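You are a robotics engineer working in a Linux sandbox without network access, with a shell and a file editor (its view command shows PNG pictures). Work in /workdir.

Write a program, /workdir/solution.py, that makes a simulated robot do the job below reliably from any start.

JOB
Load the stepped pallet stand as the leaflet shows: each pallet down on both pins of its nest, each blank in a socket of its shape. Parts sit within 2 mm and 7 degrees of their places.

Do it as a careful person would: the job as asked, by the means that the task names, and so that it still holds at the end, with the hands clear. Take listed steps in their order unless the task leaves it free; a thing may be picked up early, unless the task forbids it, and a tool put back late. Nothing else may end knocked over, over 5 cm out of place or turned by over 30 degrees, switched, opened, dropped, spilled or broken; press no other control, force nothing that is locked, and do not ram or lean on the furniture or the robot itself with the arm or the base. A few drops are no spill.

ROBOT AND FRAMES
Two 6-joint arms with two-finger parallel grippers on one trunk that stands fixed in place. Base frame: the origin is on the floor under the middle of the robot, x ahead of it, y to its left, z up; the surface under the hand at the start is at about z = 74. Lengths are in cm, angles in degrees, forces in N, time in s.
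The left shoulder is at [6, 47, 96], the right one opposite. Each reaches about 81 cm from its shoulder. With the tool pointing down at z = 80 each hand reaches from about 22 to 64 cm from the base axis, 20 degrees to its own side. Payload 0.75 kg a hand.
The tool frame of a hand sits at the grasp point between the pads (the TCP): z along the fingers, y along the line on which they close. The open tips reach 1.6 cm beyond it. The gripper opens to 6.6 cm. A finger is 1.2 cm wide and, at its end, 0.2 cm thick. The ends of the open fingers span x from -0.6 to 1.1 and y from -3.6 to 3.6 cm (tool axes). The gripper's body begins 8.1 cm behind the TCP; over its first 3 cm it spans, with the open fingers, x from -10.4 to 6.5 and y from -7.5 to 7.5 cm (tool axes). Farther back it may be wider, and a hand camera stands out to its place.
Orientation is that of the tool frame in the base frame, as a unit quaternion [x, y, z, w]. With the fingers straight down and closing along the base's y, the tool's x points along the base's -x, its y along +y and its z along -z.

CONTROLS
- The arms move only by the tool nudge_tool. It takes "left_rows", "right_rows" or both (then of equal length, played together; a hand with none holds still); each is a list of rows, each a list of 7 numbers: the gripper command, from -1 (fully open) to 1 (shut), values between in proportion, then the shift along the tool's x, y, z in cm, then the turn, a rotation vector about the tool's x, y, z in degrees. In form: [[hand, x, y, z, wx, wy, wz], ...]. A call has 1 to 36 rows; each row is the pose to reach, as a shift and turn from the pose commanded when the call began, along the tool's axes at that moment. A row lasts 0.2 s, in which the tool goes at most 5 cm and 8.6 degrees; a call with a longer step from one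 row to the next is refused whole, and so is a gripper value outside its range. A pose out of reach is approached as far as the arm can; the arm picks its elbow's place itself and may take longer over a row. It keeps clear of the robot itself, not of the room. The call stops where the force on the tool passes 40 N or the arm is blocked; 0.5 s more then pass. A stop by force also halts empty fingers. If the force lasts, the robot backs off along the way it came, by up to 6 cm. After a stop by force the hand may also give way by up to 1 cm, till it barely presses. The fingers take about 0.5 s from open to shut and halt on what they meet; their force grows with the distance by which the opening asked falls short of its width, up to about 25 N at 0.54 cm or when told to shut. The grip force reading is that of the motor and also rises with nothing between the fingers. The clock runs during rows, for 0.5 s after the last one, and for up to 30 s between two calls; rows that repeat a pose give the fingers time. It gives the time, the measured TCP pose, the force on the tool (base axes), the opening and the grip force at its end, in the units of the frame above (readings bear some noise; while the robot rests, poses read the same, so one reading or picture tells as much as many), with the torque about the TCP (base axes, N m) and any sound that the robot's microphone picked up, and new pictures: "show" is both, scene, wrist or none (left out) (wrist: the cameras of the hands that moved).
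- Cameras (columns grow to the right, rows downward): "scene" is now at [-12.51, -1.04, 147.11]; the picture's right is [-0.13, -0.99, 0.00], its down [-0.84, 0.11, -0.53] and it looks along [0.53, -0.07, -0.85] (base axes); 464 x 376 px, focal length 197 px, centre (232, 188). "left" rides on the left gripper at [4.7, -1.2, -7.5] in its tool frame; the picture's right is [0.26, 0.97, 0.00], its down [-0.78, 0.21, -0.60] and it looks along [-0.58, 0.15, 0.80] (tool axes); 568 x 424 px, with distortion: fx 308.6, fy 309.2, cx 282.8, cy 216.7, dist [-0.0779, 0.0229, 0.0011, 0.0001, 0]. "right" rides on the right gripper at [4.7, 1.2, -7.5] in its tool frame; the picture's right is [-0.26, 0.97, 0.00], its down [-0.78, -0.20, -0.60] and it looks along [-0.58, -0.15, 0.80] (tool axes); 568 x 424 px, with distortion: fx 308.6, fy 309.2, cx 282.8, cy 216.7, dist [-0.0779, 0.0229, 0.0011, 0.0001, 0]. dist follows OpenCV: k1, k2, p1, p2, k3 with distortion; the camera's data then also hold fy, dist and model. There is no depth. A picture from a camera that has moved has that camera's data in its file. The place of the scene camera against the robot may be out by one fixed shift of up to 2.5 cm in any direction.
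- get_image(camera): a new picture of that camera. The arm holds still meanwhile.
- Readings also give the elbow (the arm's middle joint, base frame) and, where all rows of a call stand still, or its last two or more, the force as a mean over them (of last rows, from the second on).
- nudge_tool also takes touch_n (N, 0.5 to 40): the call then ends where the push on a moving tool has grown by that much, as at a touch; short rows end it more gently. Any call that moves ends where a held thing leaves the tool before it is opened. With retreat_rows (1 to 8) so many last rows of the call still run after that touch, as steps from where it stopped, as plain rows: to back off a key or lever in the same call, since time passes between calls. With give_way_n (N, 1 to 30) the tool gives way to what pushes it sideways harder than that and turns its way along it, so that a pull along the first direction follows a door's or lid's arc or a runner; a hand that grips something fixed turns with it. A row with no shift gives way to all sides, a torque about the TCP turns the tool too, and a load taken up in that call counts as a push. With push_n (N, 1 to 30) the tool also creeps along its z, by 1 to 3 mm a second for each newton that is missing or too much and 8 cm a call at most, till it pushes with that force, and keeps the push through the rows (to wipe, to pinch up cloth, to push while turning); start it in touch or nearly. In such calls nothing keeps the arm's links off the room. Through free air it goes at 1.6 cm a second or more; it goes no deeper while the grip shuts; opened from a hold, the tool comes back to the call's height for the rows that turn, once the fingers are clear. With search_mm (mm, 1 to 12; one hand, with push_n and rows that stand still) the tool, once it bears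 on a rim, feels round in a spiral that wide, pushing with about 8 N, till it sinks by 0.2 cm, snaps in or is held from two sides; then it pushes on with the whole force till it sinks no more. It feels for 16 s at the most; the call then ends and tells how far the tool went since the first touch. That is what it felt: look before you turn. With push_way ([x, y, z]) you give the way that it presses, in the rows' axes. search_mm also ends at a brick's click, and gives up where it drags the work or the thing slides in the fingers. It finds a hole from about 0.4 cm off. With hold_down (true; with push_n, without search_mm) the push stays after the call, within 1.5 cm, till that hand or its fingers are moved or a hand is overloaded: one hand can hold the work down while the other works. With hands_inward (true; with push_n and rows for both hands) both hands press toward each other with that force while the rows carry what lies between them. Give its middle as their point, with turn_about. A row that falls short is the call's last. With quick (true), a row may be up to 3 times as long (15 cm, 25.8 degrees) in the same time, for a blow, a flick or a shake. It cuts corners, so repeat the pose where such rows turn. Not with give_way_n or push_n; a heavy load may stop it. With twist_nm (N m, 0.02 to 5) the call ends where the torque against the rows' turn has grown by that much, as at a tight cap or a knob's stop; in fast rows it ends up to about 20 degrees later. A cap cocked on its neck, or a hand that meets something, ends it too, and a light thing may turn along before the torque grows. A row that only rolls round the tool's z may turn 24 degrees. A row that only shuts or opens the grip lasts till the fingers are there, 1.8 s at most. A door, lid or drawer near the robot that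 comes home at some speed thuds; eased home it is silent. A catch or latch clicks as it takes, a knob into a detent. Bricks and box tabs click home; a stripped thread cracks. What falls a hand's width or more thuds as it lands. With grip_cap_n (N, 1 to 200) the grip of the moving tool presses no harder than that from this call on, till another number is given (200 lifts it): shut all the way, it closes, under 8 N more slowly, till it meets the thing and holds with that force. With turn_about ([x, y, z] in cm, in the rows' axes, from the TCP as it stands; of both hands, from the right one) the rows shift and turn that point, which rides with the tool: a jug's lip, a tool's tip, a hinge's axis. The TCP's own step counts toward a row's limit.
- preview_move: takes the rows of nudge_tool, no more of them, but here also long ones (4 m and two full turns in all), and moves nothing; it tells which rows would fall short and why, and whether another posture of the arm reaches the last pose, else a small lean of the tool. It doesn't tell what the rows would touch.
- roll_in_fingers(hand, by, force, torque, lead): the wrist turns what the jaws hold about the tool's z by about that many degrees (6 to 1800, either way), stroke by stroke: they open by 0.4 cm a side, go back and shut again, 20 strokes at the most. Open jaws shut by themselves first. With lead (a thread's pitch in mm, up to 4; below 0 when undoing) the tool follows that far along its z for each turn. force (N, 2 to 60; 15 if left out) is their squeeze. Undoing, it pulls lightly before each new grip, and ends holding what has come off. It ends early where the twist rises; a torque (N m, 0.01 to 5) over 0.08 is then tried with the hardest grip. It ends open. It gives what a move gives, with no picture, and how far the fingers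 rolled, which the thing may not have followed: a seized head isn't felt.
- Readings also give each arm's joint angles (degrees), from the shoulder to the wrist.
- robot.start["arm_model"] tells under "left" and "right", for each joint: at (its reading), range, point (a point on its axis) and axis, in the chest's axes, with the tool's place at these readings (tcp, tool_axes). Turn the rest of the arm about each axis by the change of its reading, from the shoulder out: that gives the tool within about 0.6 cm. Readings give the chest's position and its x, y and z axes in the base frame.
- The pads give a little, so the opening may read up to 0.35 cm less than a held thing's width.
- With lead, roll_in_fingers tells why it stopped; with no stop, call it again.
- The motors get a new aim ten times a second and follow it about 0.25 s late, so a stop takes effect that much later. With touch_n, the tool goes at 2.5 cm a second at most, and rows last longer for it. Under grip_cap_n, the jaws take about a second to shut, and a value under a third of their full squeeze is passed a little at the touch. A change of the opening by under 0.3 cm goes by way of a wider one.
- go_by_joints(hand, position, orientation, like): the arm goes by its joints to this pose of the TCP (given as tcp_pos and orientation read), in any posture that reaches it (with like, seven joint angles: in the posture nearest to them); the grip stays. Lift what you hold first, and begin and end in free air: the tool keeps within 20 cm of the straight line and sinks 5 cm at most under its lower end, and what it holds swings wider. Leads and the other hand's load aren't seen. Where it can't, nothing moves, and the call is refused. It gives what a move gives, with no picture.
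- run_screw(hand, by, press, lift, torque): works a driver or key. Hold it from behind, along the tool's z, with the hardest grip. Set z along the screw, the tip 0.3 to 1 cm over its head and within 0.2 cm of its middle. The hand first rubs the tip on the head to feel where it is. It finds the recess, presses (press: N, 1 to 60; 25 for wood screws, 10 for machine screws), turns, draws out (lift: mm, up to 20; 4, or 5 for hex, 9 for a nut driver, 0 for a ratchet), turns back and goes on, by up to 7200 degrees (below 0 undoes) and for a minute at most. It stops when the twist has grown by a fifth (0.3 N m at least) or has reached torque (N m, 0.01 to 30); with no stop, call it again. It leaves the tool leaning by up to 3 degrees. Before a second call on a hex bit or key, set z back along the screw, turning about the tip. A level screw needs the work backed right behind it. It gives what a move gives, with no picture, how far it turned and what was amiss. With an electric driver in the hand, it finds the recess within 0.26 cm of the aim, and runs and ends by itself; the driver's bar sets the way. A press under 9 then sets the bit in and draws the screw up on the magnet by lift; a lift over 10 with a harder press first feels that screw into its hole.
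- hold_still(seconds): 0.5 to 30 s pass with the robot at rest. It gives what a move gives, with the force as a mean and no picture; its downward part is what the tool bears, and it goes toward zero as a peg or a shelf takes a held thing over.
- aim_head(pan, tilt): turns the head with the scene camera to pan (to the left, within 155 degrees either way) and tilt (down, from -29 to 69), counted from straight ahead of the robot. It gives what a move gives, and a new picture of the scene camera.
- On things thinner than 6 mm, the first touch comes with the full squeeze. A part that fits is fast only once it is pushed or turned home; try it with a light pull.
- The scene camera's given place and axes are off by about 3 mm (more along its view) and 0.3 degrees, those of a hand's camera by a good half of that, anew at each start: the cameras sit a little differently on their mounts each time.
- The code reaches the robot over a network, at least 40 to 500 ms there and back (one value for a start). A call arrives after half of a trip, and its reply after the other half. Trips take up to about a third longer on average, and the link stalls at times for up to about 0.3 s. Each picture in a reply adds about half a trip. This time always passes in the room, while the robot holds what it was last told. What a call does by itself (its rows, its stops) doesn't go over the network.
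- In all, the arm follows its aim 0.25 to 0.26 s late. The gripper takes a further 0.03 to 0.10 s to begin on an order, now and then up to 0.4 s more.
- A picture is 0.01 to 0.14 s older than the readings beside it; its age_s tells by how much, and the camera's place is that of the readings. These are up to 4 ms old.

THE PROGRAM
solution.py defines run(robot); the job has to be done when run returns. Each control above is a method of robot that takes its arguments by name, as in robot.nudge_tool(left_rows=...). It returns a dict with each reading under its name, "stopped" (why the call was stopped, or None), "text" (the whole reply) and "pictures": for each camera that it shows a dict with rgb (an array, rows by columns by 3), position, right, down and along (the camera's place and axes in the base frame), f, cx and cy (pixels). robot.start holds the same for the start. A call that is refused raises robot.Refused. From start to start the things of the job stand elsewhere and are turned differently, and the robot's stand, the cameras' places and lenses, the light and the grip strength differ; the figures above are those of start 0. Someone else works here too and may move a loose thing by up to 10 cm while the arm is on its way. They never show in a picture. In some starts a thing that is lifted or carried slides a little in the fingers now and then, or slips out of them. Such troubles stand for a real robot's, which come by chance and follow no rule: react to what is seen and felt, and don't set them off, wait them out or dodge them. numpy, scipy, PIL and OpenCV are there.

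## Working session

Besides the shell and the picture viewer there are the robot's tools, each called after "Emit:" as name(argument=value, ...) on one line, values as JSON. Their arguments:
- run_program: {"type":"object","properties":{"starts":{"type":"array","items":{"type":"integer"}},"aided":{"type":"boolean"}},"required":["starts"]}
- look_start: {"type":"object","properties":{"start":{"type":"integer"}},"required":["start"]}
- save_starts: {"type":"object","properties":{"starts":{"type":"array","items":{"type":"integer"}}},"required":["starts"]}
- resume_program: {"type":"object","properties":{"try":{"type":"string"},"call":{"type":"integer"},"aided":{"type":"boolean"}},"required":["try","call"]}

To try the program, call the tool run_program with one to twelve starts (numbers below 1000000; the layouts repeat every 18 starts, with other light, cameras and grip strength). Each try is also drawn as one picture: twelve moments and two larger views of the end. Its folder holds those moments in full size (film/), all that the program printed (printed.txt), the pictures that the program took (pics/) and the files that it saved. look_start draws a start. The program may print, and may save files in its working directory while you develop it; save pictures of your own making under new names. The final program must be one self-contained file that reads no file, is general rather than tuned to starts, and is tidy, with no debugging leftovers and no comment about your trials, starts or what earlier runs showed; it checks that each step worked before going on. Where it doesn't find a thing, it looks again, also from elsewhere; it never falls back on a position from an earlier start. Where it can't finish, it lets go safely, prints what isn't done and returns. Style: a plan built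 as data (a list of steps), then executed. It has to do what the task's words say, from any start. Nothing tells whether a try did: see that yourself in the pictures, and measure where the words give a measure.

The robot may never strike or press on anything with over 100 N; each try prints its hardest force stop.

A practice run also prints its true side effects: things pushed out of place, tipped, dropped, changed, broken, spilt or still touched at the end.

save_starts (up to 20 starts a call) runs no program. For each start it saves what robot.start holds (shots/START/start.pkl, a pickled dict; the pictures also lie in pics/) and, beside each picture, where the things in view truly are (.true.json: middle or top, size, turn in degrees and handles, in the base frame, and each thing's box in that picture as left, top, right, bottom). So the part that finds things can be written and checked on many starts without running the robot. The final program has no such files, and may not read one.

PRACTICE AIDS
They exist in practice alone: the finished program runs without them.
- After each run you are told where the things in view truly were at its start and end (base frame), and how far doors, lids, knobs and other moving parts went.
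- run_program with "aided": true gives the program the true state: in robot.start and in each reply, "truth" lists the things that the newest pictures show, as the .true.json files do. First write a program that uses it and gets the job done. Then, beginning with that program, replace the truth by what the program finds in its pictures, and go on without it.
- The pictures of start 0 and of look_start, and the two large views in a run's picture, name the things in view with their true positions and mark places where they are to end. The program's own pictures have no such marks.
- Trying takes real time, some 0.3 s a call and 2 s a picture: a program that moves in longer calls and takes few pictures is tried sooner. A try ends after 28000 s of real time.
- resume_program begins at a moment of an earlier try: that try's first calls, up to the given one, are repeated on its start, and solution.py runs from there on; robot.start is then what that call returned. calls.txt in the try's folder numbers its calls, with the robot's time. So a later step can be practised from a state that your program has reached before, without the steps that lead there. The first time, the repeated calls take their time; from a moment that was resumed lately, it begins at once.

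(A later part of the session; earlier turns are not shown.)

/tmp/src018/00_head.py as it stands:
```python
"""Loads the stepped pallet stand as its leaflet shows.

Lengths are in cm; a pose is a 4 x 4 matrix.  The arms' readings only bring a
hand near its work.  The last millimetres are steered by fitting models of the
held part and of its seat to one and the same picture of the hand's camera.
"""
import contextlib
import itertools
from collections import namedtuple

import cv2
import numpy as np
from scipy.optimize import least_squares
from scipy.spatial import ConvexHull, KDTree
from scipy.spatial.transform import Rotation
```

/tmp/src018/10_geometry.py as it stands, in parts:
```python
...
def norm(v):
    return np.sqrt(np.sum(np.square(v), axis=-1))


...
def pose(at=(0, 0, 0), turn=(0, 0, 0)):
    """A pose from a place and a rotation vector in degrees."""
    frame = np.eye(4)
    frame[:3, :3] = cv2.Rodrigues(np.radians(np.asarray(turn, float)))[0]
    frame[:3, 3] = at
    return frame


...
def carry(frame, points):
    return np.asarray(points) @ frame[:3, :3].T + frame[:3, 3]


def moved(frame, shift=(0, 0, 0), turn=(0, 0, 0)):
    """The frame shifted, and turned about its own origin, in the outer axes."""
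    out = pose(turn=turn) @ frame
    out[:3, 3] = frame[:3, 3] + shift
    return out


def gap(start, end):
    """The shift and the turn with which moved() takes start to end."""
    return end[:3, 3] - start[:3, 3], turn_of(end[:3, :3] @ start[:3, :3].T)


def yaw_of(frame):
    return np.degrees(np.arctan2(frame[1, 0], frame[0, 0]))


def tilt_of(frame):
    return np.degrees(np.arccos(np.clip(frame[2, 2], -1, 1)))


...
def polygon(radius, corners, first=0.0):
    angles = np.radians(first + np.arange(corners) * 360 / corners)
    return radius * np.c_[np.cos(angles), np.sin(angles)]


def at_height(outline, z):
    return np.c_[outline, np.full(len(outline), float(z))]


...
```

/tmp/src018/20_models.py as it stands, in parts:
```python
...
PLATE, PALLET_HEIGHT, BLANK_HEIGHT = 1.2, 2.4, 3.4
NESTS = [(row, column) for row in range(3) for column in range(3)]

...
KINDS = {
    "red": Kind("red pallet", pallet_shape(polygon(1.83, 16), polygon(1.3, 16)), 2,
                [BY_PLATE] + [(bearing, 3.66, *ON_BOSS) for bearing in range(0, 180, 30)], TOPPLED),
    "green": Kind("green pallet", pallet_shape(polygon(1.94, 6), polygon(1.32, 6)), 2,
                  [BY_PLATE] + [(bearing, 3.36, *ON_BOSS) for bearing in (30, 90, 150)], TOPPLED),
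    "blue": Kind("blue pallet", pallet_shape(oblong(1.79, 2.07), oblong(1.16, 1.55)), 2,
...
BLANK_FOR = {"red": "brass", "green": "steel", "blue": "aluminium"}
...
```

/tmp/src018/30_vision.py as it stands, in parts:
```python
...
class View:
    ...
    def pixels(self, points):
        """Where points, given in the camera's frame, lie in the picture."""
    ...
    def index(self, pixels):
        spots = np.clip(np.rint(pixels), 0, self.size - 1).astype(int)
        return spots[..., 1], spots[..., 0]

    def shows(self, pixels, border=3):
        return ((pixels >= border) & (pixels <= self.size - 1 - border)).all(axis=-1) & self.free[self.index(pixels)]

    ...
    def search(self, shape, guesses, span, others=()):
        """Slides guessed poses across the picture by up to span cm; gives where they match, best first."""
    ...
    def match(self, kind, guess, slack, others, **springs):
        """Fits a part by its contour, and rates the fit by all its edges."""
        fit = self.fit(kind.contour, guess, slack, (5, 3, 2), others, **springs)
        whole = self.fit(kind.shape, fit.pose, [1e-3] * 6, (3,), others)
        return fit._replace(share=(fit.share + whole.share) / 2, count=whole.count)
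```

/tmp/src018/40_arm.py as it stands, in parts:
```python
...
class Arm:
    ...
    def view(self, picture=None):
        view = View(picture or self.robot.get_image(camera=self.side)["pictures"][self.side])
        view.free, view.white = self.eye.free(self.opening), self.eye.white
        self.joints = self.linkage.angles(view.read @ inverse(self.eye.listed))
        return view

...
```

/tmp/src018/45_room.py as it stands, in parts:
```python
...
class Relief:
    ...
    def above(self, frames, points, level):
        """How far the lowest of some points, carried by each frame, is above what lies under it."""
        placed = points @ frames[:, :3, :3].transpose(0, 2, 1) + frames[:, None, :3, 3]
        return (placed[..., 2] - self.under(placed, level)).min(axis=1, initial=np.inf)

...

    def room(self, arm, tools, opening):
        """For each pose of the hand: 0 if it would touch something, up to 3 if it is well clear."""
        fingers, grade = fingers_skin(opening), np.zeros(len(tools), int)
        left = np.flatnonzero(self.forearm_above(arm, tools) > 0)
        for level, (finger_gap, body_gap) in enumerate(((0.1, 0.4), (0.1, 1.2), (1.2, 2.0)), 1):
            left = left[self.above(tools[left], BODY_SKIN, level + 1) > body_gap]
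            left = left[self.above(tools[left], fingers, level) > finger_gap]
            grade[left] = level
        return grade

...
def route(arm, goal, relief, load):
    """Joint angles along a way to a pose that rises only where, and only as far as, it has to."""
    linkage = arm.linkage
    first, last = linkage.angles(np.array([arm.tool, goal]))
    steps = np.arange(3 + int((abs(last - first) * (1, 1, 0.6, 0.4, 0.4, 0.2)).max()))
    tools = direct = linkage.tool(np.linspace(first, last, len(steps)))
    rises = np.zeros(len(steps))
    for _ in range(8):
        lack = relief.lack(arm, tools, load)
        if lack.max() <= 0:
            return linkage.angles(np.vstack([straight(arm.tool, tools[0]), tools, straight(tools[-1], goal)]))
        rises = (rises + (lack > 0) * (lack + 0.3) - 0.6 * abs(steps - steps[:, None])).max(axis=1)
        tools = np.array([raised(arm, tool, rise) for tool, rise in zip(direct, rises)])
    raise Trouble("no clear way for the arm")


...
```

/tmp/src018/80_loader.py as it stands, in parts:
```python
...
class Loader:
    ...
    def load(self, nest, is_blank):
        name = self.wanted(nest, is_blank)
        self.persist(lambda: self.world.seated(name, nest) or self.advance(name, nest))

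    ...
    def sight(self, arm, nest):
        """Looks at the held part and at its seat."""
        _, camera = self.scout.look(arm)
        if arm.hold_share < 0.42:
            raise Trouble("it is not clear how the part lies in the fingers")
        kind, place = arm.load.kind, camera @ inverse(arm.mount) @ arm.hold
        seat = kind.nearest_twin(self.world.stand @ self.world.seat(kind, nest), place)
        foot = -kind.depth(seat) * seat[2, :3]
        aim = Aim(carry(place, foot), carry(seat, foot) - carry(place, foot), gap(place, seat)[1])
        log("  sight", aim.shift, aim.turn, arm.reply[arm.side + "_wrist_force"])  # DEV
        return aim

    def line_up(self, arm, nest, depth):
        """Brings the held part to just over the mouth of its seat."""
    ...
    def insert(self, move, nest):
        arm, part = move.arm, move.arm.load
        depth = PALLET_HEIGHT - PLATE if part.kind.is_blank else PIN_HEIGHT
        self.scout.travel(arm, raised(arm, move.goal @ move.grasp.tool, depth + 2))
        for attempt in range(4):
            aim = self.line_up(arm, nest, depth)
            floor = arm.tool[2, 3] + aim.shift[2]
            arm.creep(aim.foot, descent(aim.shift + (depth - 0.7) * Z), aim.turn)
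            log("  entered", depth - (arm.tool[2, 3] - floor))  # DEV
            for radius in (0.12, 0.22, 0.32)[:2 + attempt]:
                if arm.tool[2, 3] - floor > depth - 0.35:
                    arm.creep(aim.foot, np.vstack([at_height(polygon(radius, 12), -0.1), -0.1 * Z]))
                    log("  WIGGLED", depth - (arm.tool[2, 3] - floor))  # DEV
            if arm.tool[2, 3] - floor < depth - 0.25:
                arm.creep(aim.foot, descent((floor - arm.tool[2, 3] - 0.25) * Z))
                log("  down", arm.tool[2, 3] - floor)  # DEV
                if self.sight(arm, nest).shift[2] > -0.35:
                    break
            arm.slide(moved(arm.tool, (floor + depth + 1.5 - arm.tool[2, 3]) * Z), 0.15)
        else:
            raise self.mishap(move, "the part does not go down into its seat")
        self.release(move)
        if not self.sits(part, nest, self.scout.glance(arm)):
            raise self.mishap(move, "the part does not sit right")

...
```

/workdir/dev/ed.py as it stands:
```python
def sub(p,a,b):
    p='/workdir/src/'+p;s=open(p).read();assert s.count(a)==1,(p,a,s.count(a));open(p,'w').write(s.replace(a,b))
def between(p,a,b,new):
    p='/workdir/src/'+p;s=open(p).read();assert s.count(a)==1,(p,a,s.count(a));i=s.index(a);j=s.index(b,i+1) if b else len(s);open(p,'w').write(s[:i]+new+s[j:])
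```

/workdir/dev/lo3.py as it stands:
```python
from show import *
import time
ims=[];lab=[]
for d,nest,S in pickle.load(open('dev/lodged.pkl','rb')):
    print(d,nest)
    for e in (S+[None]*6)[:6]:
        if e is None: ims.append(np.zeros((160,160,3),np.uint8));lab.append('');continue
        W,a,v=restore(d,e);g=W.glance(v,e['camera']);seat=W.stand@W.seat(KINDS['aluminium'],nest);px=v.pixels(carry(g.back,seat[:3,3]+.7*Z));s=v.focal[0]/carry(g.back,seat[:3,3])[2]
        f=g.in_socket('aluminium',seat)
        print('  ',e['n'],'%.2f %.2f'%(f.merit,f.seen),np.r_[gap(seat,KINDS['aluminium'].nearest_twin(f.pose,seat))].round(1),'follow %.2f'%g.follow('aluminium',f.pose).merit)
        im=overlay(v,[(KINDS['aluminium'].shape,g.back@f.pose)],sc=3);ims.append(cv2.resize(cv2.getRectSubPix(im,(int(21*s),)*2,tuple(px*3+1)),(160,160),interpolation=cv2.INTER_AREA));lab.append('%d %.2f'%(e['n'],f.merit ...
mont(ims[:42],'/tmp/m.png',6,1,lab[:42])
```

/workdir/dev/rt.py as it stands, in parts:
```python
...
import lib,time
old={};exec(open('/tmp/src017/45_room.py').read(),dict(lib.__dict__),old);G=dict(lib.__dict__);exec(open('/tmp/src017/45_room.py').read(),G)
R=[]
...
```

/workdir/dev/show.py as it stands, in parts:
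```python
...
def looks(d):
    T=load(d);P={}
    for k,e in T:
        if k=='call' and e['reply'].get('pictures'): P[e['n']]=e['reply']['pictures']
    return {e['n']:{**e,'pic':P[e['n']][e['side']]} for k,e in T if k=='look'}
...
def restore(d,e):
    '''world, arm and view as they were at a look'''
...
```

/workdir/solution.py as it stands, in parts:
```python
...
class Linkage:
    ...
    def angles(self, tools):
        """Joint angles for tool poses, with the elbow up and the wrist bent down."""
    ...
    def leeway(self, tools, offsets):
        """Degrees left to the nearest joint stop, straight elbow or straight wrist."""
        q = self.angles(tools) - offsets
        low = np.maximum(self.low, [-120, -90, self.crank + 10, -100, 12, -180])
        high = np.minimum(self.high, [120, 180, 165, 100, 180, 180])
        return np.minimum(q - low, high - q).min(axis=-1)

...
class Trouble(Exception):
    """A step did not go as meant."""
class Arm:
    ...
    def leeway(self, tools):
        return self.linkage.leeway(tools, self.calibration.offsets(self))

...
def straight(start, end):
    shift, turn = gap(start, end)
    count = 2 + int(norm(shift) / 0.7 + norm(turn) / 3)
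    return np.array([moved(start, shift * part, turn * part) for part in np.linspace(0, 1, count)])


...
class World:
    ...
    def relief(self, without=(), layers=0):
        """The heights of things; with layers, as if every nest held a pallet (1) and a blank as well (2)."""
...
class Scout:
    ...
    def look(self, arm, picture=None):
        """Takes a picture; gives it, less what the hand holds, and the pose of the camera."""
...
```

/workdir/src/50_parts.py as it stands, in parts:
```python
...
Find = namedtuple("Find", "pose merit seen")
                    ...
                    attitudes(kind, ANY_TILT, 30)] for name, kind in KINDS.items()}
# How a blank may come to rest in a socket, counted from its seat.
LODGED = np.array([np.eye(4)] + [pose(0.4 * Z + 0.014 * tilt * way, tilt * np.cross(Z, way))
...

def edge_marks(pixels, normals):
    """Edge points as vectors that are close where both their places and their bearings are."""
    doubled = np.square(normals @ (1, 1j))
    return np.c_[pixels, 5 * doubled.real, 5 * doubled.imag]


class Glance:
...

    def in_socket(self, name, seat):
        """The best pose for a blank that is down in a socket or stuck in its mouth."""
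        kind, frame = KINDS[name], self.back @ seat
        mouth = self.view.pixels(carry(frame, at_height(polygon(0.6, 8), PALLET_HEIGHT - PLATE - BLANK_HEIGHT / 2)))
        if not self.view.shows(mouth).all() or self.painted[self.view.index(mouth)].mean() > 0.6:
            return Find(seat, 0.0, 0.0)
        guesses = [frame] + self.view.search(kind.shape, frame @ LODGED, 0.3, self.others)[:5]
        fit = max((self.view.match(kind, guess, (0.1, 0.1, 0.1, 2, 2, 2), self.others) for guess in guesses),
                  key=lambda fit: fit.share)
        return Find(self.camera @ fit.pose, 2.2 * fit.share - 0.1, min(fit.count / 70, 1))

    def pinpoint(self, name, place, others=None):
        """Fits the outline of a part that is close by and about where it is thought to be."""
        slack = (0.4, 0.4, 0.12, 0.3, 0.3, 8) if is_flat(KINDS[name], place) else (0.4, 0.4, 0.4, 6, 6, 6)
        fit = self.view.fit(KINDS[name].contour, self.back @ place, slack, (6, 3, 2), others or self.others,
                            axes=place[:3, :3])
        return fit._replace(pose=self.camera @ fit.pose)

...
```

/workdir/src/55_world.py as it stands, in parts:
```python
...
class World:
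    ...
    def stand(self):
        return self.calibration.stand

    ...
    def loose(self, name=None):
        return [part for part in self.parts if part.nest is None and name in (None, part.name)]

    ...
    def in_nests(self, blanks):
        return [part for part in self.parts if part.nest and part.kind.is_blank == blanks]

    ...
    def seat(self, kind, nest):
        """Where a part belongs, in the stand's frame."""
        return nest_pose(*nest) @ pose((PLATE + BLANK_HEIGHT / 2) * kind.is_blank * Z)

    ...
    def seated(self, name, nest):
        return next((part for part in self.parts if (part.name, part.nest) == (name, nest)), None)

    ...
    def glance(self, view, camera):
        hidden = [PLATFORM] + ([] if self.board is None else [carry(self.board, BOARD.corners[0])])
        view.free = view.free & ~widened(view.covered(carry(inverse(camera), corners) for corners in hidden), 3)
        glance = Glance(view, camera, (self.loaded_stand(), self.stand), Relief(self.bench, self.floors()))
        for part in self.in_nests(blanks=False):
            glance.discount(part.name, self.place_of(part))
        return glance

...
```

View /tmp/m.png

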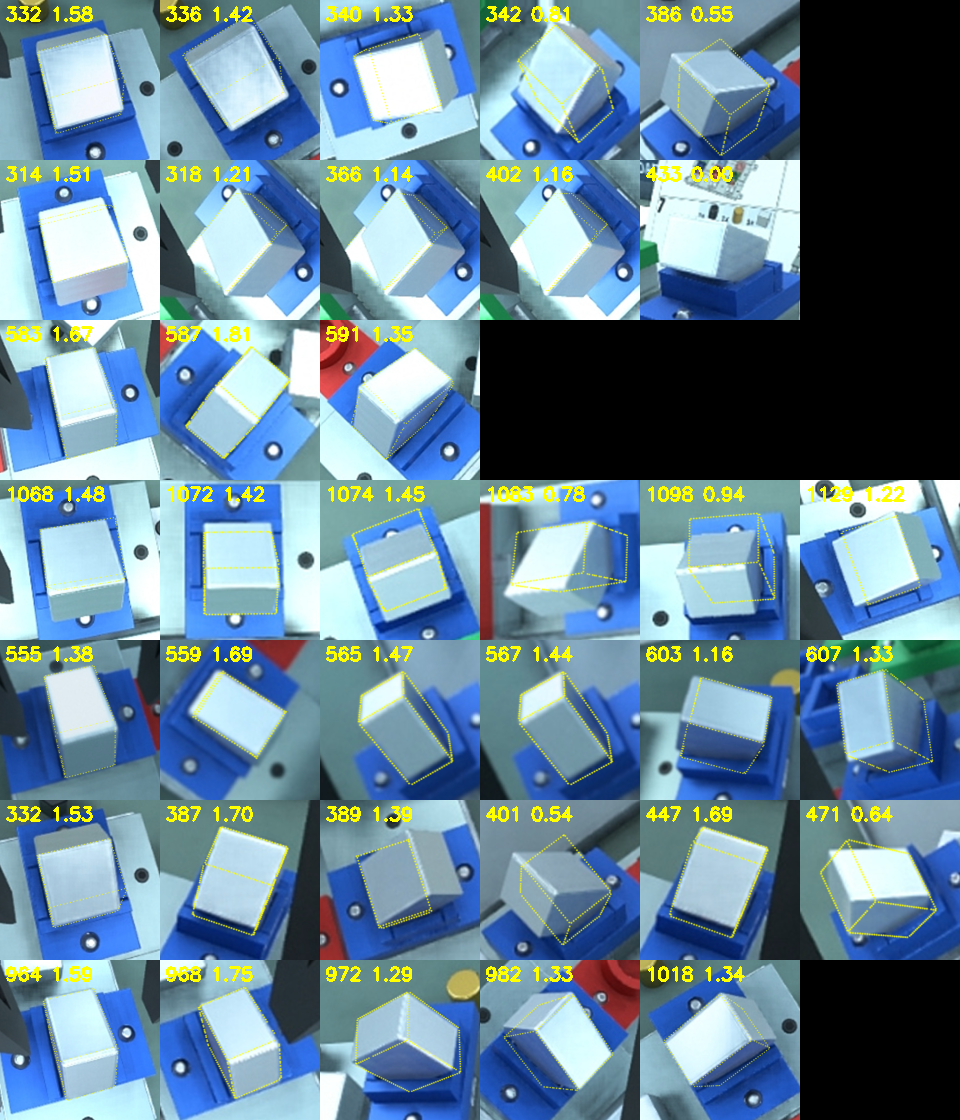

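```bash
cd /workdir/dev; export OMP_NUM_THREADS=1 OPENBLAS_NUM_THREADS=1; python3 - <<'E'
from ed import *
between('50_parts.py','# How a blank may come to rest in a socket','def edge_marks','''

def lodgings(kind):
    """How a blank may come to rest in its socket, counted from its seat: down in it, or leaning on two rims."""
    frames, bottom = [np.eye(4)], -BLANK_HEIGHT / 2 * Z
    for way, tilt in itertools.product((X, Y, -X, -Y), range(15, 66, 5)):
        half, angle = (kind.corners @ way).max() + 0.04, np.radians(2 * tilt)
        low_edge = bottom + half * np.cos(angle) * way + max(SOCKET_DEPTH - 0.08 - half * np.sin(angle), -0.05) * Z
        frames.append(pose(low_edge, tilt * np.cross(Z, way)) @ pose(-bottom - half * way))
    return np.array(frames)


''')
between('50_parts.py','    def in_socket','    def pinpoint','''    def in_socket(self, name, seat):
        """The best pose for a blank that is down in a socket or stuck in its mouth."""
        kind, frame = KINDS[name], self.back @ seat
        mouth = self.view.pixels(carry(frame, at_height(polygon(0.6, 8), SOCKET_DEPTH - BLANK_HEIGHT / 2)))
        if not self.view.shows(mouth).all() or self.painted[self.view.index(mouth)].mean() > 0.6:
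            return Find(seat, 0.0, 0.0)
        guesses = [frame] + self.view.search(kind.shape, frame @ lodgings(kind), 0, self.others)[:6]
        fit = max((self.view.match(kind, guess, (0.06, 0.06, 0.06, 1, 1, 1), self.others) for guess in guesses),
                  key=lambda fit: fit.share)
        return Find(self.camera @ fit.pose, 2.2 * fit.share - 0.1, min(fit.count / 70, 1))

''')
sub('20_models.py','NESTS = [(row','SOCKET_DEPTH = PALLET_HEIGHT - PLATE\nNESTS = [(row')
sub('80_loader.py','depth = PALLET_HEIGHT - PLATE if','depth = SOCKET_DEPTH if')
E
cd ..; ./build.sh >/dev/null; time python3 dev/lo3.py
```

```text
runs/018_start0 (2, 2)
   332 1.98 1.00 [ 0.4 -0.   0.2 -0.7 55.8  0.1] follow 1.17
   336 1.97 1.00 [ 0.4 -0.   0.2 -0.7 55.6 -0.1] follow 1.39
   340 1.72 1.00 [ 0.4  0.   0.2 -1.6 55.9 -0.4] follow 1.18
   342 1.65 1.00 [ 0.3 -0.   0.2 -0.9 58.8 -0.2] follow 1.36
   386 1.72 1.00 [ 0.4  0.   0.3 -0.5 56.3  0.1] follow 1.54
runs/018_start17 (2, 2)
   314 1.91 1.00 [ -0.3  -0.    0.2  -0.2 -65.1   0.1] follow 0.98
   318 1.75 1.00 [ -0.3  -0.    0.2  -0.5 -63.9  -0.4] follow 1.19
   366 1.73 1.00 [ -0.3  -0.    0.2  -0.6 -63.6   0.2] follow 1.36
   402 1.68 1.00 [ -0.3  -0.    0.2  -0.6 -63.9  -0.3] follow 1.32
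   433 0.00 0.00 [0. 0. 0. 0. 0. 0.] follow 0.00
runs/018_start17 (2, 2)
   583 1.89 1.00 [ 0.  -0.1  0.3 64.6 -0.5 -0.4] follow 0.85
   587 1.81 1.00 [ 0.  -0.   0.3 64.9 -0.2 -0.2] follow 0.86
   591 1.82 1.00 [ 0.  -0.1  0.4 63.5 -0.6 -0.1] follow 1.43
runs/018_start17 (0, 0)
   1068 1.92 1.00 [ 0.4 -0.   0.2  0.3 55.   0.1] follow 1.34
   1072 1.84 1.00 [ 0.3 -0.   0.3  1.  50.5  0.7] follow 0.91
   1074 1.88 1.00 [ 0.4 -0.   0.3 -0.2 53.4  0.2] follow 0.89
   1083 1.70 1.00 [ 0.4 -0.   0.3 -0.2 54.8  0.4] follow 1.48
   1098 1.63 1.00 [ 0.4  0.   0.2  0.5 55.2  0.1] follow 0.69
   1129 1.78 1.00 [ 0.3 -0.   0.2 -0.4 54.9 -0.1] follow 0.98
runs/018_start4 (2, 2)
   555 1.72 1.00 [ -0.   -0.    0.3 -64.5   0.7  -0.3] follow 1.19
   559 1.71 1.00 [ -0.    0.    0.4 -63.2   0.2  -0.2] follow 1.26
   565 1.70 1.00 [  0.   -0.    0.3 -64.7   0.4  -0.5] follow 1.60
   567 1.64 1.00 [  0.   -0.    0.3 -64.7   0.3  -0.7] follow 1.45
   603 1.76 1.00 [ -0.   -0.    0.4 -64.7   0.3  -0.3] follow 1.27
   607 1.60 1.00 [  0.   -0.1   0.4 -61.1   1.3  -0.2] follow 1.55
runs/017_start34 (2, 2)
   332 1.98 1.00 [ 0.4  0.   0.2 -0.  55.   0.2] follow 1.22
   387 1.91 1.00 [ 0.4  0.1  0.2  1.6 50.2  2.8] follow 1.15
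   389 1.70 1.00 [ 0.4  0.   0.3 -0.1 50.9 -0.3] follow 1.10
   401 1.67 1.00 [ 0.4  0.   0.2 -0.2 52.4 -0. ] follow 1.52
   447 1.91 1.00 [ 0.4  0.1  0.2  1.4 50.3  2.8] follow 1.43
   471 1.78 1.00 [ 0.4  0.   0.2  0.3 53.7 -0.1] follow 1.46
runs/018_start0 (2, 2)
   964 1.65 1.00 [-0.  -0.1  0.4 64.   0.6 -0.1] follow 1.00
   968 1.72 1.00 [-0.  -0.1  0.4 59.7  0.3 -0.6] follow 1.47
   972 1.72 1.00 [-0.  -0.1  0.3 61.6  0.1 -0.8] follow 1.50
   982 1.80 1.00 [ 0.  -0.1  0.4 63.8 -0.   0.1] follow 1.61
   1018 1.68 1.00 [ 0.  -0.1  0.3 64.4  1.6 -1.1] follow 1.38
runs/018_start12 (2, 2)
   382 0.64 1.00 [ -0.1   0.3   0.5 -20.3  -0.7  -0. ] follow -0.53
   386 0.76 1.00 [ -0.    0.4   0.5 -29.7  -2.    0.1] follow -0.03
   392 0.48 1.00 [ 0.1 -0.3  0.6 34.3 -0.4 -0. ] follow 0.29
   414 0.93 1.00 [  0.1   0.2   0.8 -14.6   0.    0.3] follow 1.53
   416 0.83 1.00 [-0.  -0.2  0.7 14.5 -0.2  0.7] follow 1.38
   418 0.83 1.00 [  0.   -0.1   0.3 -64.4  -0.2   0.1] follow 0.87
runs/018_start12 (1, 1)
   534 0.60 1.00 [  0.    0.    0.5 -60.1  -1.5  -0.2] follow -0.71
   538 0.73 1.00 [  0.1  -0.1   0.4 -64.5  -0.1   0. ] follow -0.69
   540 0.69 1.00 [ 0.4 -0.1  0.3 -0.4 50.4  0. ] follow -0.63
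   544 0.82 1.00 [ -0.3   0.1   0.2  -0.1 -57.5  -0.4] follow 0.01
runs/018_start0 (0, 0)
   2212 0.68 1.00 [ -0.4   0.    0.8   0.2 -15.3  -0.3] follow -0.14
   2214 0.81 1.00 [ 0.1 -0.3  0.5 34.6 -1.1 -0.6] follow 0.77
   2218 0.65 1.00 [ 0.5  0.   0.7 -0.5 19.9 -0.8] follow -0.14
   2234 0.73 1.00 [ 0.3  0.   0.3 -1.2 65.1  0.2] follow -0.28
real	0m27.530s
user	0m25.262s
sys	0m1.465s
```

View /tmp/m.png

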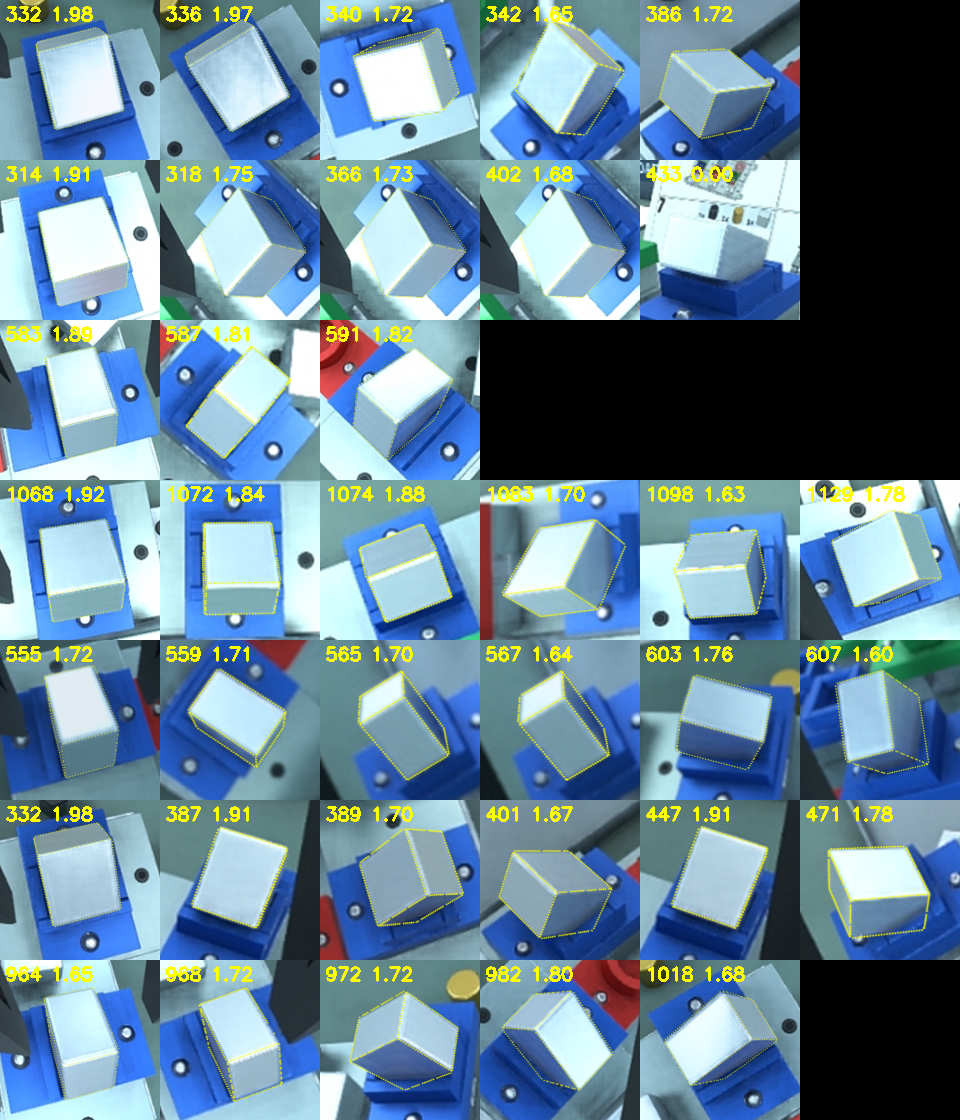

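```bash
cd /workdir; export OMP_NUM_THREADS=1 OPENBLAS_NUM_THREADS=1; cat > dev/lo4.py <<'E'
from show import *
import time,glob
for d in sorted(glob.glob('runs/016_start*/'))[int(sys.argv[1])::2]:
    d=d[:-1];L=looks(d);res=[];t=0;k=0
    for n,e in L.items():
        if e['load'] or not any(p[2] for p in e['parts']): continue
        k+=1
        if k%2: continue
        W,a,v=restore(d,e);g=W.glance(v,e['camera']);t0=time.time()
        for p in W.in_nests(False):
            name=BLANK_FOR[p.name];seat=W.stand@W.seat(KINDS[name],p.nest)
            if W.seated(name,p.nest) or any(norm(q.middle-seat[:3,3])<2 for q in W.loose(name)): continue
            f=g.in_socket(name,seat)
            if f.merit and f.seen>.7: res.append((round(float(f.merit),2),n,name,p.nest))
        t+=time.time()-t0
    print(d,k//2,len(res),'%.2f s/look'%(2*t/k),sorted(res)[::-1][:4],flush=True)
E
(python3 dev/lo4.py 0 & python3 dev/lo4.py 1; wait)
```

```text
runs/016_start10 68 0 0.00 s/look []
runs/016_start1 62 5 0.03 s/look [(1.0, 638, 'aluminium', (2, 2)), (0.9, 573, 'aluminium', (1, 1)), (0.64, 602, 'aluminium', (2, 2)), (0.57, 606, 'aluminium', (1, 1))]
runs/016_start14 40 3 0.02 s/look [(0.41, 440, 'aluminium', (1, 1)), (0.19, 333, 'aluminium', (2, 2)), (0.03, 440, 'steel', (1, 0))]
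runs/016_start11 66 1 0.01 s/look [(0.77, 733, 'aluminium', (2, 2))]
runs/016_start2 66 5 0.02 s/look [(0.73, 699, 'steel', (0, 2)), (0.71, 723, 'aluminium', (0, 0)), (0.71, 680, 'aluminium', (2, 2)), (0.68, 703, 'steel', (0, 2))]
runs/016_start15 69 8 0.04 s/look [(1.89, 739, 'aluminium', (2, 2)), (1.83, 719, 'aluminium', (2, 2)), (1.42, 731, 'aluminium', (2, 2)), (1.42, 719, 'steel', (0, 2))]
runs/016_start6 70 12 0.05 s/look [(1.71, 654, 'steel', (1, 0)), (1.38, 639, 'steel', (1, 0)), (1.35, 688, 'steel', (1, 0)), (1.24, 680, 'steel', (1, 0))]
runs/016_start3 65 0 0.00 s/look []
runs/016_start9 56 0 0.00 s/look []
runs/016_start7 67 0 0.00 s/look []
```

```bash
cd /workdir; export OMP_NUM_THREADS=1 OPENBLAS_NUM_THREADS=1; grep -hE "TROUBLE|LOST|STEP seat the blank|DOUBT" runs/016_start15/out.txt | cut -c1-100; grep -hE "TROUBLE|LOST|STEP seat the blank|DOUBT" runs/016_start6/out.txt | cut -c1-100; python3 dev/show.py 016_start15 719,739 2 1
```

```text
50 138 TROUBLE the left arm stopped (its fingers are empty) 
51 140 LOST blue [40.8  12.38 80.12]
267 541 TROUBLE the part is not where it was 
268 545 LOST green [26.57  4.34 75.23]
349 673 STEP seat the blank of nest C-3
373 714 STEP seat the blank of nest C-2
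397 747 STEP seat the blank of nest C-1
422 798 STEP seat the blank of nest B-3
442 830 STEP seat the blank of nest B-2
447 839 TROUBLE the fingers met something 
448 841 LOST aluminium [ 62.85 -31.15  75.58]
476 894 STEP seat the blank of nest B-1
498 930 STEP seat the blank of nest A-3
524 963 STEP seat the blank of nest A-2
554 1003 STEP seat the blank of nest A-1
600 1079 DOUBTED [('blue', (2, 2)), ('green', (2, 1)), ('red', (2, 0)), ('red', (1, 2)), ('blue', (1
282 591 STEP seat the blank of nest C-3
302 627 STEP seat the blank of nest C-2
339 692 STEP seat the blank of nest C-1
361 740 STEP seat the blank of nest B-3
382 782 STEP seat the blank of nest B-2
403 822 STEP seat the blank of nest B-1
424 872 STEP seat the blank of nest A-3
461 957 STEP seat the blank of nest A-2
482 994 STEP seat the blank of nest A-1
537 1090 DOUBTED [('blue', (2, 2)), ('green', (2, 1)), ('red', (2, 0)), ('red', (1, 2)), ('blue', (1
```

View /tmp/m.png

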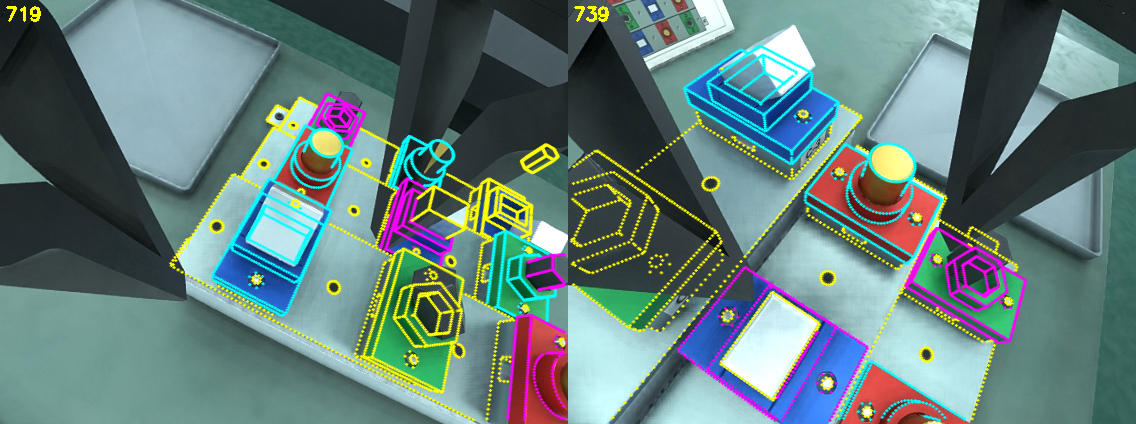

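```bash
cd /workdir; awk '$1>=596' runs/016_start15/out.txt | grep -vE "look|hold|sight|hover|close|shut" | cut -c1-170 | head -40; ls dev/exp*; tail -30 dev/exp9.py | cut -c1-200
```

```text
596 1073   seated [ 0. -0.  0.  0.  0. -0.] 0.00 0.00 0
596 1073   seated [-0.  0. -0.  0.  0. -0.] 0.00 0.00 0
596 1073   seated [-0.  0. -0.  0.  0. -0.] 0.00 0.00 0
596 1073   seated [-0.  0. -0.  0.  0. -0.] 0.00 0.00 0
596 1073   seated [-0.  0. -0.  0.  0. -0.] 0.00 0.00 0
596 1073   seated [-0.  0. -0.  0.  0. -0.] 0.00 0.00 0
596 1073   seated [-0.  0. -0.  0.  0. -0.] 0.00 0.00 0
596 1073   seated [-0.  0. -0.  0.  0. -0.] 0.00 0.00 0
596 1073   seated [-0.  0. -0.  0.  0. -0.] 0.00 0.00 0
596 1073   seated [ 0.  0. -0.  0.  0. -0.] 0.00 0.00 0
596 1073   seated [ 0.  0.  0.  0.  0. -0.] 0.00 0.00 0
596 1073   seated [-0.  0. -0.  0.  0. -0.] 0.00 0.00 0
596 1073   seated [-0.  0. -0.  0.  0. -0.] 0.00 0.00 0
596 1073   seated [-0.  0. -0.  0.  0. -0.] 0.00 0.00 0
596 1073   seated [-0.  0. -0.  0.  0. -0.] 0.00 0.00 0
596 1073   seated [-0.  0. -0.  0.  0. -0.] 0.00 0.00 0
596 1073   seated [-0.  0. -0.  0.  0. -0.] 0.00 0.00 0
596 1073   seated [-0.  0. -0.  0.  0. -0.] 0.00 0.00 0
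598 1076   seated [ 0. -0.  0.  0. -0. -0.] 0.00 0.00 0
598 1076   seated [ 0. -0.  0.  0. -0. -0.] 0.00 0.00 0
598 1076   seated [ 0. -0.  0.  0. -0. -0.] 0.00 0.00 0
598 1076   seated [ 0.  0.  0.  0. -0. -0.] 0.00 0.00 0
598 1076   seated [-0.  0.  0.  0. -0. -0.] 0.00 0.00 0
598 1076   seated [ 0.  0.  0.  0. -0. -0.] 0.00 0.00 0
598 1076   seated [ 0. -0.  0.  0. -0. -0.] 0.00 0.00 0
598 1076   seated [-0.  0.  0.  0. -0. -0.] 0.00 0.00 0
598 1076   seated [-0.  0.  0.  0. -0. -0.] 0.00 0.00 0
598 1076   seated [ 0. -0.  0.  0. -0. -0.] 0.00 0.00 0
598 1076   seated [ 0. -0.  0.  0. -0. -0.] 0.00 0.00 0
598 1076   seated [ 0. -0.  0.  0. -0. -0.] 0.00 0.00 0
598 1076   seated [ 0. -0.  0.  0. -0. -0.] 0.00 0.00 0
598 1076   seated [-0. -0.  0.  0. -0. -0.] 0.00 0.00 0
598 1076   seated [-0.  0.  0.  0. -0. -0.] 0.00 0.00 0
598 1076   seated [ 0.  0.  0.  0. -0. -0.] 0.00 0.00 0
598 1076   seated [-0.  0.  0.  0. -0. -0.] 0.00 0.00 0
598 1076   seated [-0.  0.  0.  0. -0. -0.] 0.00 0.00 0
600 1079   seated [ 0. -0.  0. -0. -0. -0.] 0.00 0.00 0
600 1079   seated [ 0. -0. -0. -0. -0. -0.] 0.00 0.00 0
600 1079   seated [ 0. -0. -0. -0. -0. -0.] 0.00 0.00 0
600 1079   seated [ 0. -0. -0. -0. -0. -0.] 0.00 0.00 0
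dev/exp10.py
dev/exp11.py
dev/exp2.py
dev/exp3.py
dev/exp4.py
dev/exp5.py
dev/exp6.py
dev/exp7.py
dev/exp8.py
dev/exp9.py
dev/expbase.py
_plan=plan
def plan(scout,loader):
    def spill():
        W=scout.world;rng=np.random.default_rng(int(abs(W.stand[0,3])*1e4));arm=[a for a in scout.arms if a.side=='right'][0]
        B=[p for p in W.parts if p.name in GREYS and p.nest];rng.shuffle(B);used=[]
        for p in B:
            if len(used)==4 or any(norm(p.middle-u)<9 for u in used): continue
            pl=Planner(W,[arm],p,W.relief([p]));pl.aim_at(p.nest);m=pl.first_move()
            if m.cost>30: continue
            used.append(p.middle);T=m.goal@m.grasp.tool;scout.travel(arm,raised(arm,T,5));arm.jaws(m.opening);arm.lower(T,.2);arm.jaws(0);arm.slide(moved(T,2*Z),.2)
            a=rng.uniform(0,7);arm.slide(raised(arm,moved(T,rng.uniform(.7,4)*np.array([np.cos(a),np.sin(a),0])),rng.uniform(2,6)),.3);arm.jaws(6.6);W.parts.remove(p);arm.slide(raised(arm,arm.tool,3))
        pts=carry(W.stand,[(x,y,4+max(0,(x+12)//8.2)*3) for x in range(-14,12,3) for y in range(-15,16,3)])
        for detail in(8,11,15): scout.scan(pts,np.ones(len(pts)),detail,4,study=lambda g:0)
    s=_plan(scout,loader);return s[:-2]+[Step('spill',spill)]
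```

```bash
cd /workdir/dev; export OMP_NUM_THREADS=1 OPENBLAS_NUM_THREADS=1; python3 - <<'E'
from ed import *
sub('45_room.py','''    def room(self, arm, tools, opening):''','''    def sidestep(self, arm, load):
        """The pose of a hand, moved a little away from walls that stand close beside its load."""
        ways = at_height(polygon(1, 12), 0)
        blocked = self.above(np.array([moved(arm.tool, way) for way in ways]), load, 0) < -0.5
        aside = moved(arm.tool, -0.35 * (blocked @ ways))
        return aside if arm.leeway(aside) > 0 else arm.tool

    def room(self, arm, tools, opening):''')
sub('45_room.py','''    linkage = arm.linkage
    first, last = linkage.angles(np.array([arm.tool, goal]))''','''    linkage, start = arm.linkage, relief.sidestep(arm, load)
    first, last = linkage.angles(np.array([start, goal]))''')
sub('45_room.py','''            return linkage.angles(np.vstack([straight(arm.tool, tools[0]), tools, straight(tools[-1], goal)]))''',
'''            return linkage.angles(np.vstack([straight(arm.tool, start), straight(start, tools[0]),
                                             tools, straight(tools[-1], goal)]))''')
sub('80_loader.py','''        _, camera = self.scout.look(arm)
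        if arm.hold_share < 0.42:
''','''        hold = arm.hold
        _, camera = self.scout.look(arm)
        slide, swing = gap(hold, arm.hold)
        if arm.hold_share < 0.42 or norm(swing) > 8 or slide[2] < -0.4:
''')
sub('80_loader.py','''                break
        return aim
''','''                break
        if norm(aim.shift[:2]) > 0.4 or norm(aim.turn) > 4:
            raise Trouble("the part cannot be lined up with its seat")
        return aim
''')
sub('80_loader.py','for attempt in range(4):','for attempt in range(3):')
between('10_geometry.py','def yaw_of','def tilt_of','')
E
cd ..; grep -n yaw_of dev/*.py | head -5; cat >> dev/tracer.py <<'E'
def yaw_of(frame): return np.degrees(np.arctan2(frame[1, 0], frame[0, 0]))
E
cat > final.sh <<'E'
#!/bin/sh
# clean build
cd /workdir; (cat src/00_head.py; for f in src/[1-9]*.py; do echo; echo; grep -v '# DEV$' $f; done) > solution.py; python3 dev/lint.py solution.py
awk 'length>120{print FILENAME": "FNR": "length}' solution.py; wc -l solution.py
E
chmod +x final.sh; ./final.sh; grep -nE "log\(|trace\(|DEV" solution.py; grep -h "SLID" runs/016_start*/out.txt | cut -c1-120 | head -30
```

```text
dev/det.py:14:    W.find_tray();o=f"{s} t={time.time()-t:.0f} tray {W.tray_score:.2f} {W.tray is not None and ((W.tray[:2,3]-cal.values[:2]).round(1),round(yaw_of(W.tray)))}"
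attr? suppress 2205
attr? query 1260
unused: []
solution.py: 189: 122
solution.py: 836: 121
solution.py: 1217: 121
solution.py: 1611: 121
solution.py: 1677: 121
solution.py: 1718: 123
solution.py: 1764: 121
solution.py: 1794: 121
solution.py: 1988: 125
solution.py: 2039: 125
solution.py: 2050: 121
solution.py: 2153: 129
solution.py: 2159: 126
solution.py: 2177: 122
solution.py: 2196: 123
2221 solution.py
1198:        return np.where(area, np.log((grey + 4) / (cv2.resize(usual, tuple(self.view.size)) + 4.0)), 0)
99 209   SLID 0.10 0.67 [ 0.24  0.02 -0.    0.25 23.59 -0.1 ]
129 303   SLID 0.47 0.63 [ 0.16 -0.02  0.07 -0.34 -0.26 -0.17]
400 765   SLID 0.18 0.89 [ 0.28 -0.06  0.05  0.17 -0.64  0.03]
345 673   SLID 0.23 0.46 [ 0.25  0.07  0.38 -0.29  0.48  0.02]
347 676   SLID 0.44 0.73 [-0.51 -0.11  0.65  2.06 -4.32  0.05]
64 135   SLID 0.44 0.73 [ 0.2  -0.01  0.11 -0.02  0.75 -0.18]
396 677   SLID 0.48 0.83 [ -0.19  -0.08   0.09  -0.17 -14.83   0.34]
430 716   SLID 0.73 0.90 [ 0.54  0.03 -0.2   0.15 15.7   0.16]
202 399   SLID 0.32 0.71 [-0.16 -0.01  0.73 -0.35 -3.01  0.02]
286 553   SLID 0.41 0.72 [-0.1  -0.03  0.61  0.24 -1.52 -0.02]
```

```bash
cd /workdir; awk 'length>120 && !/# DEV$/{print FILENAME":"FNR": "$0}' src/*.py
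```

```text
src/10_geometry.py:172:         ball = np.vstack([at_height(polygon(np.cos(angle), 24), np.sin(angle)) for angle in np.linspace(0, np.pi / 2, 6)])
src/40_arm.py:151:             slope[:, self.ARM[arm.side]] = np.c_[arm.linkage.slopes(joints, tip[:3, 3]), np.kron(np.eye(2), tip[:3, :3])]
src/50_parts.py:86:         hints = {**self.masks, "steel": np.clip(-self.shade / 0.7, 0, 1.3), "aluminium": np.clip(self.shade / 0.4, 0, 1)}
src/60_grasp.py:30:         grasps += [Grasp(pose(turn=bearing * Z) @ pose(turn=90 * X) @ pose(back * Z) @ pinch, BLANK_HEIGHT, 1 + 5 * back)
src/60_grasp.py:96:         shoulders = [min((arm.linkage.shoulder for arm in self.arms), key=lambda shoulder: norm(shoulder - place[:3, 3]))
src/60_grasp.py:137:                 return Move(costs[best], arm, grasp, openings[best], self.places[best] @ twins[best]), best < self.has_seat
src/70_scout.py:40:             held = view.covered(carry(inverse(arm.mount) @ arm.hold, corners) for corners in arm.load.kind.shape.corners)
src/70_scout.py:72:             area, usual = (view.covered([carry(frame, kind.corners)]).sum() for frame in (fit.pose, back @ arm.holds[0]))
src/80_loader.py:76:             move, planner = min(((planner.first_move(slop), planner) for planner in planners), key=lambda pair: pair[0].cost)
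src/80_loader.py:130:         if not part.clarity and glance.in_view(part.name, planned) > 0.6 and glance.pinpoint(part.name, planned).share < 0.6:
src/80_loader.py:141:         fit = max((glance.pinpoint(part.name, place) for place in (part.pose, glance.follow(part.name, part.pose).pose)),
src/80_loader.py:252:         arm.follow(arm.linkage.angles(np.vstack([straight(arm.tool, clear), straight(clear, raised(arm, clear, 1.5))])), 0.25, 1)
src/80_loader.py:258:         if any(norm(other.middle - carry(move.goal, part.kind.middle)) < part.kind.radius + 1 for other in self.world.sure()):
src/80_loader.py:277:                 self.scout.scan(points, np.ones(len(points)), detail, 1, lambda: not doubted, study, unit(side + 0.2 * Z))
src/90_run.py:14:         steps += [Step(f"seat the {sort} of nest {'ABC'[row]}-{column + 1}", loader.load, ((row, column), sort == "blank"))
```

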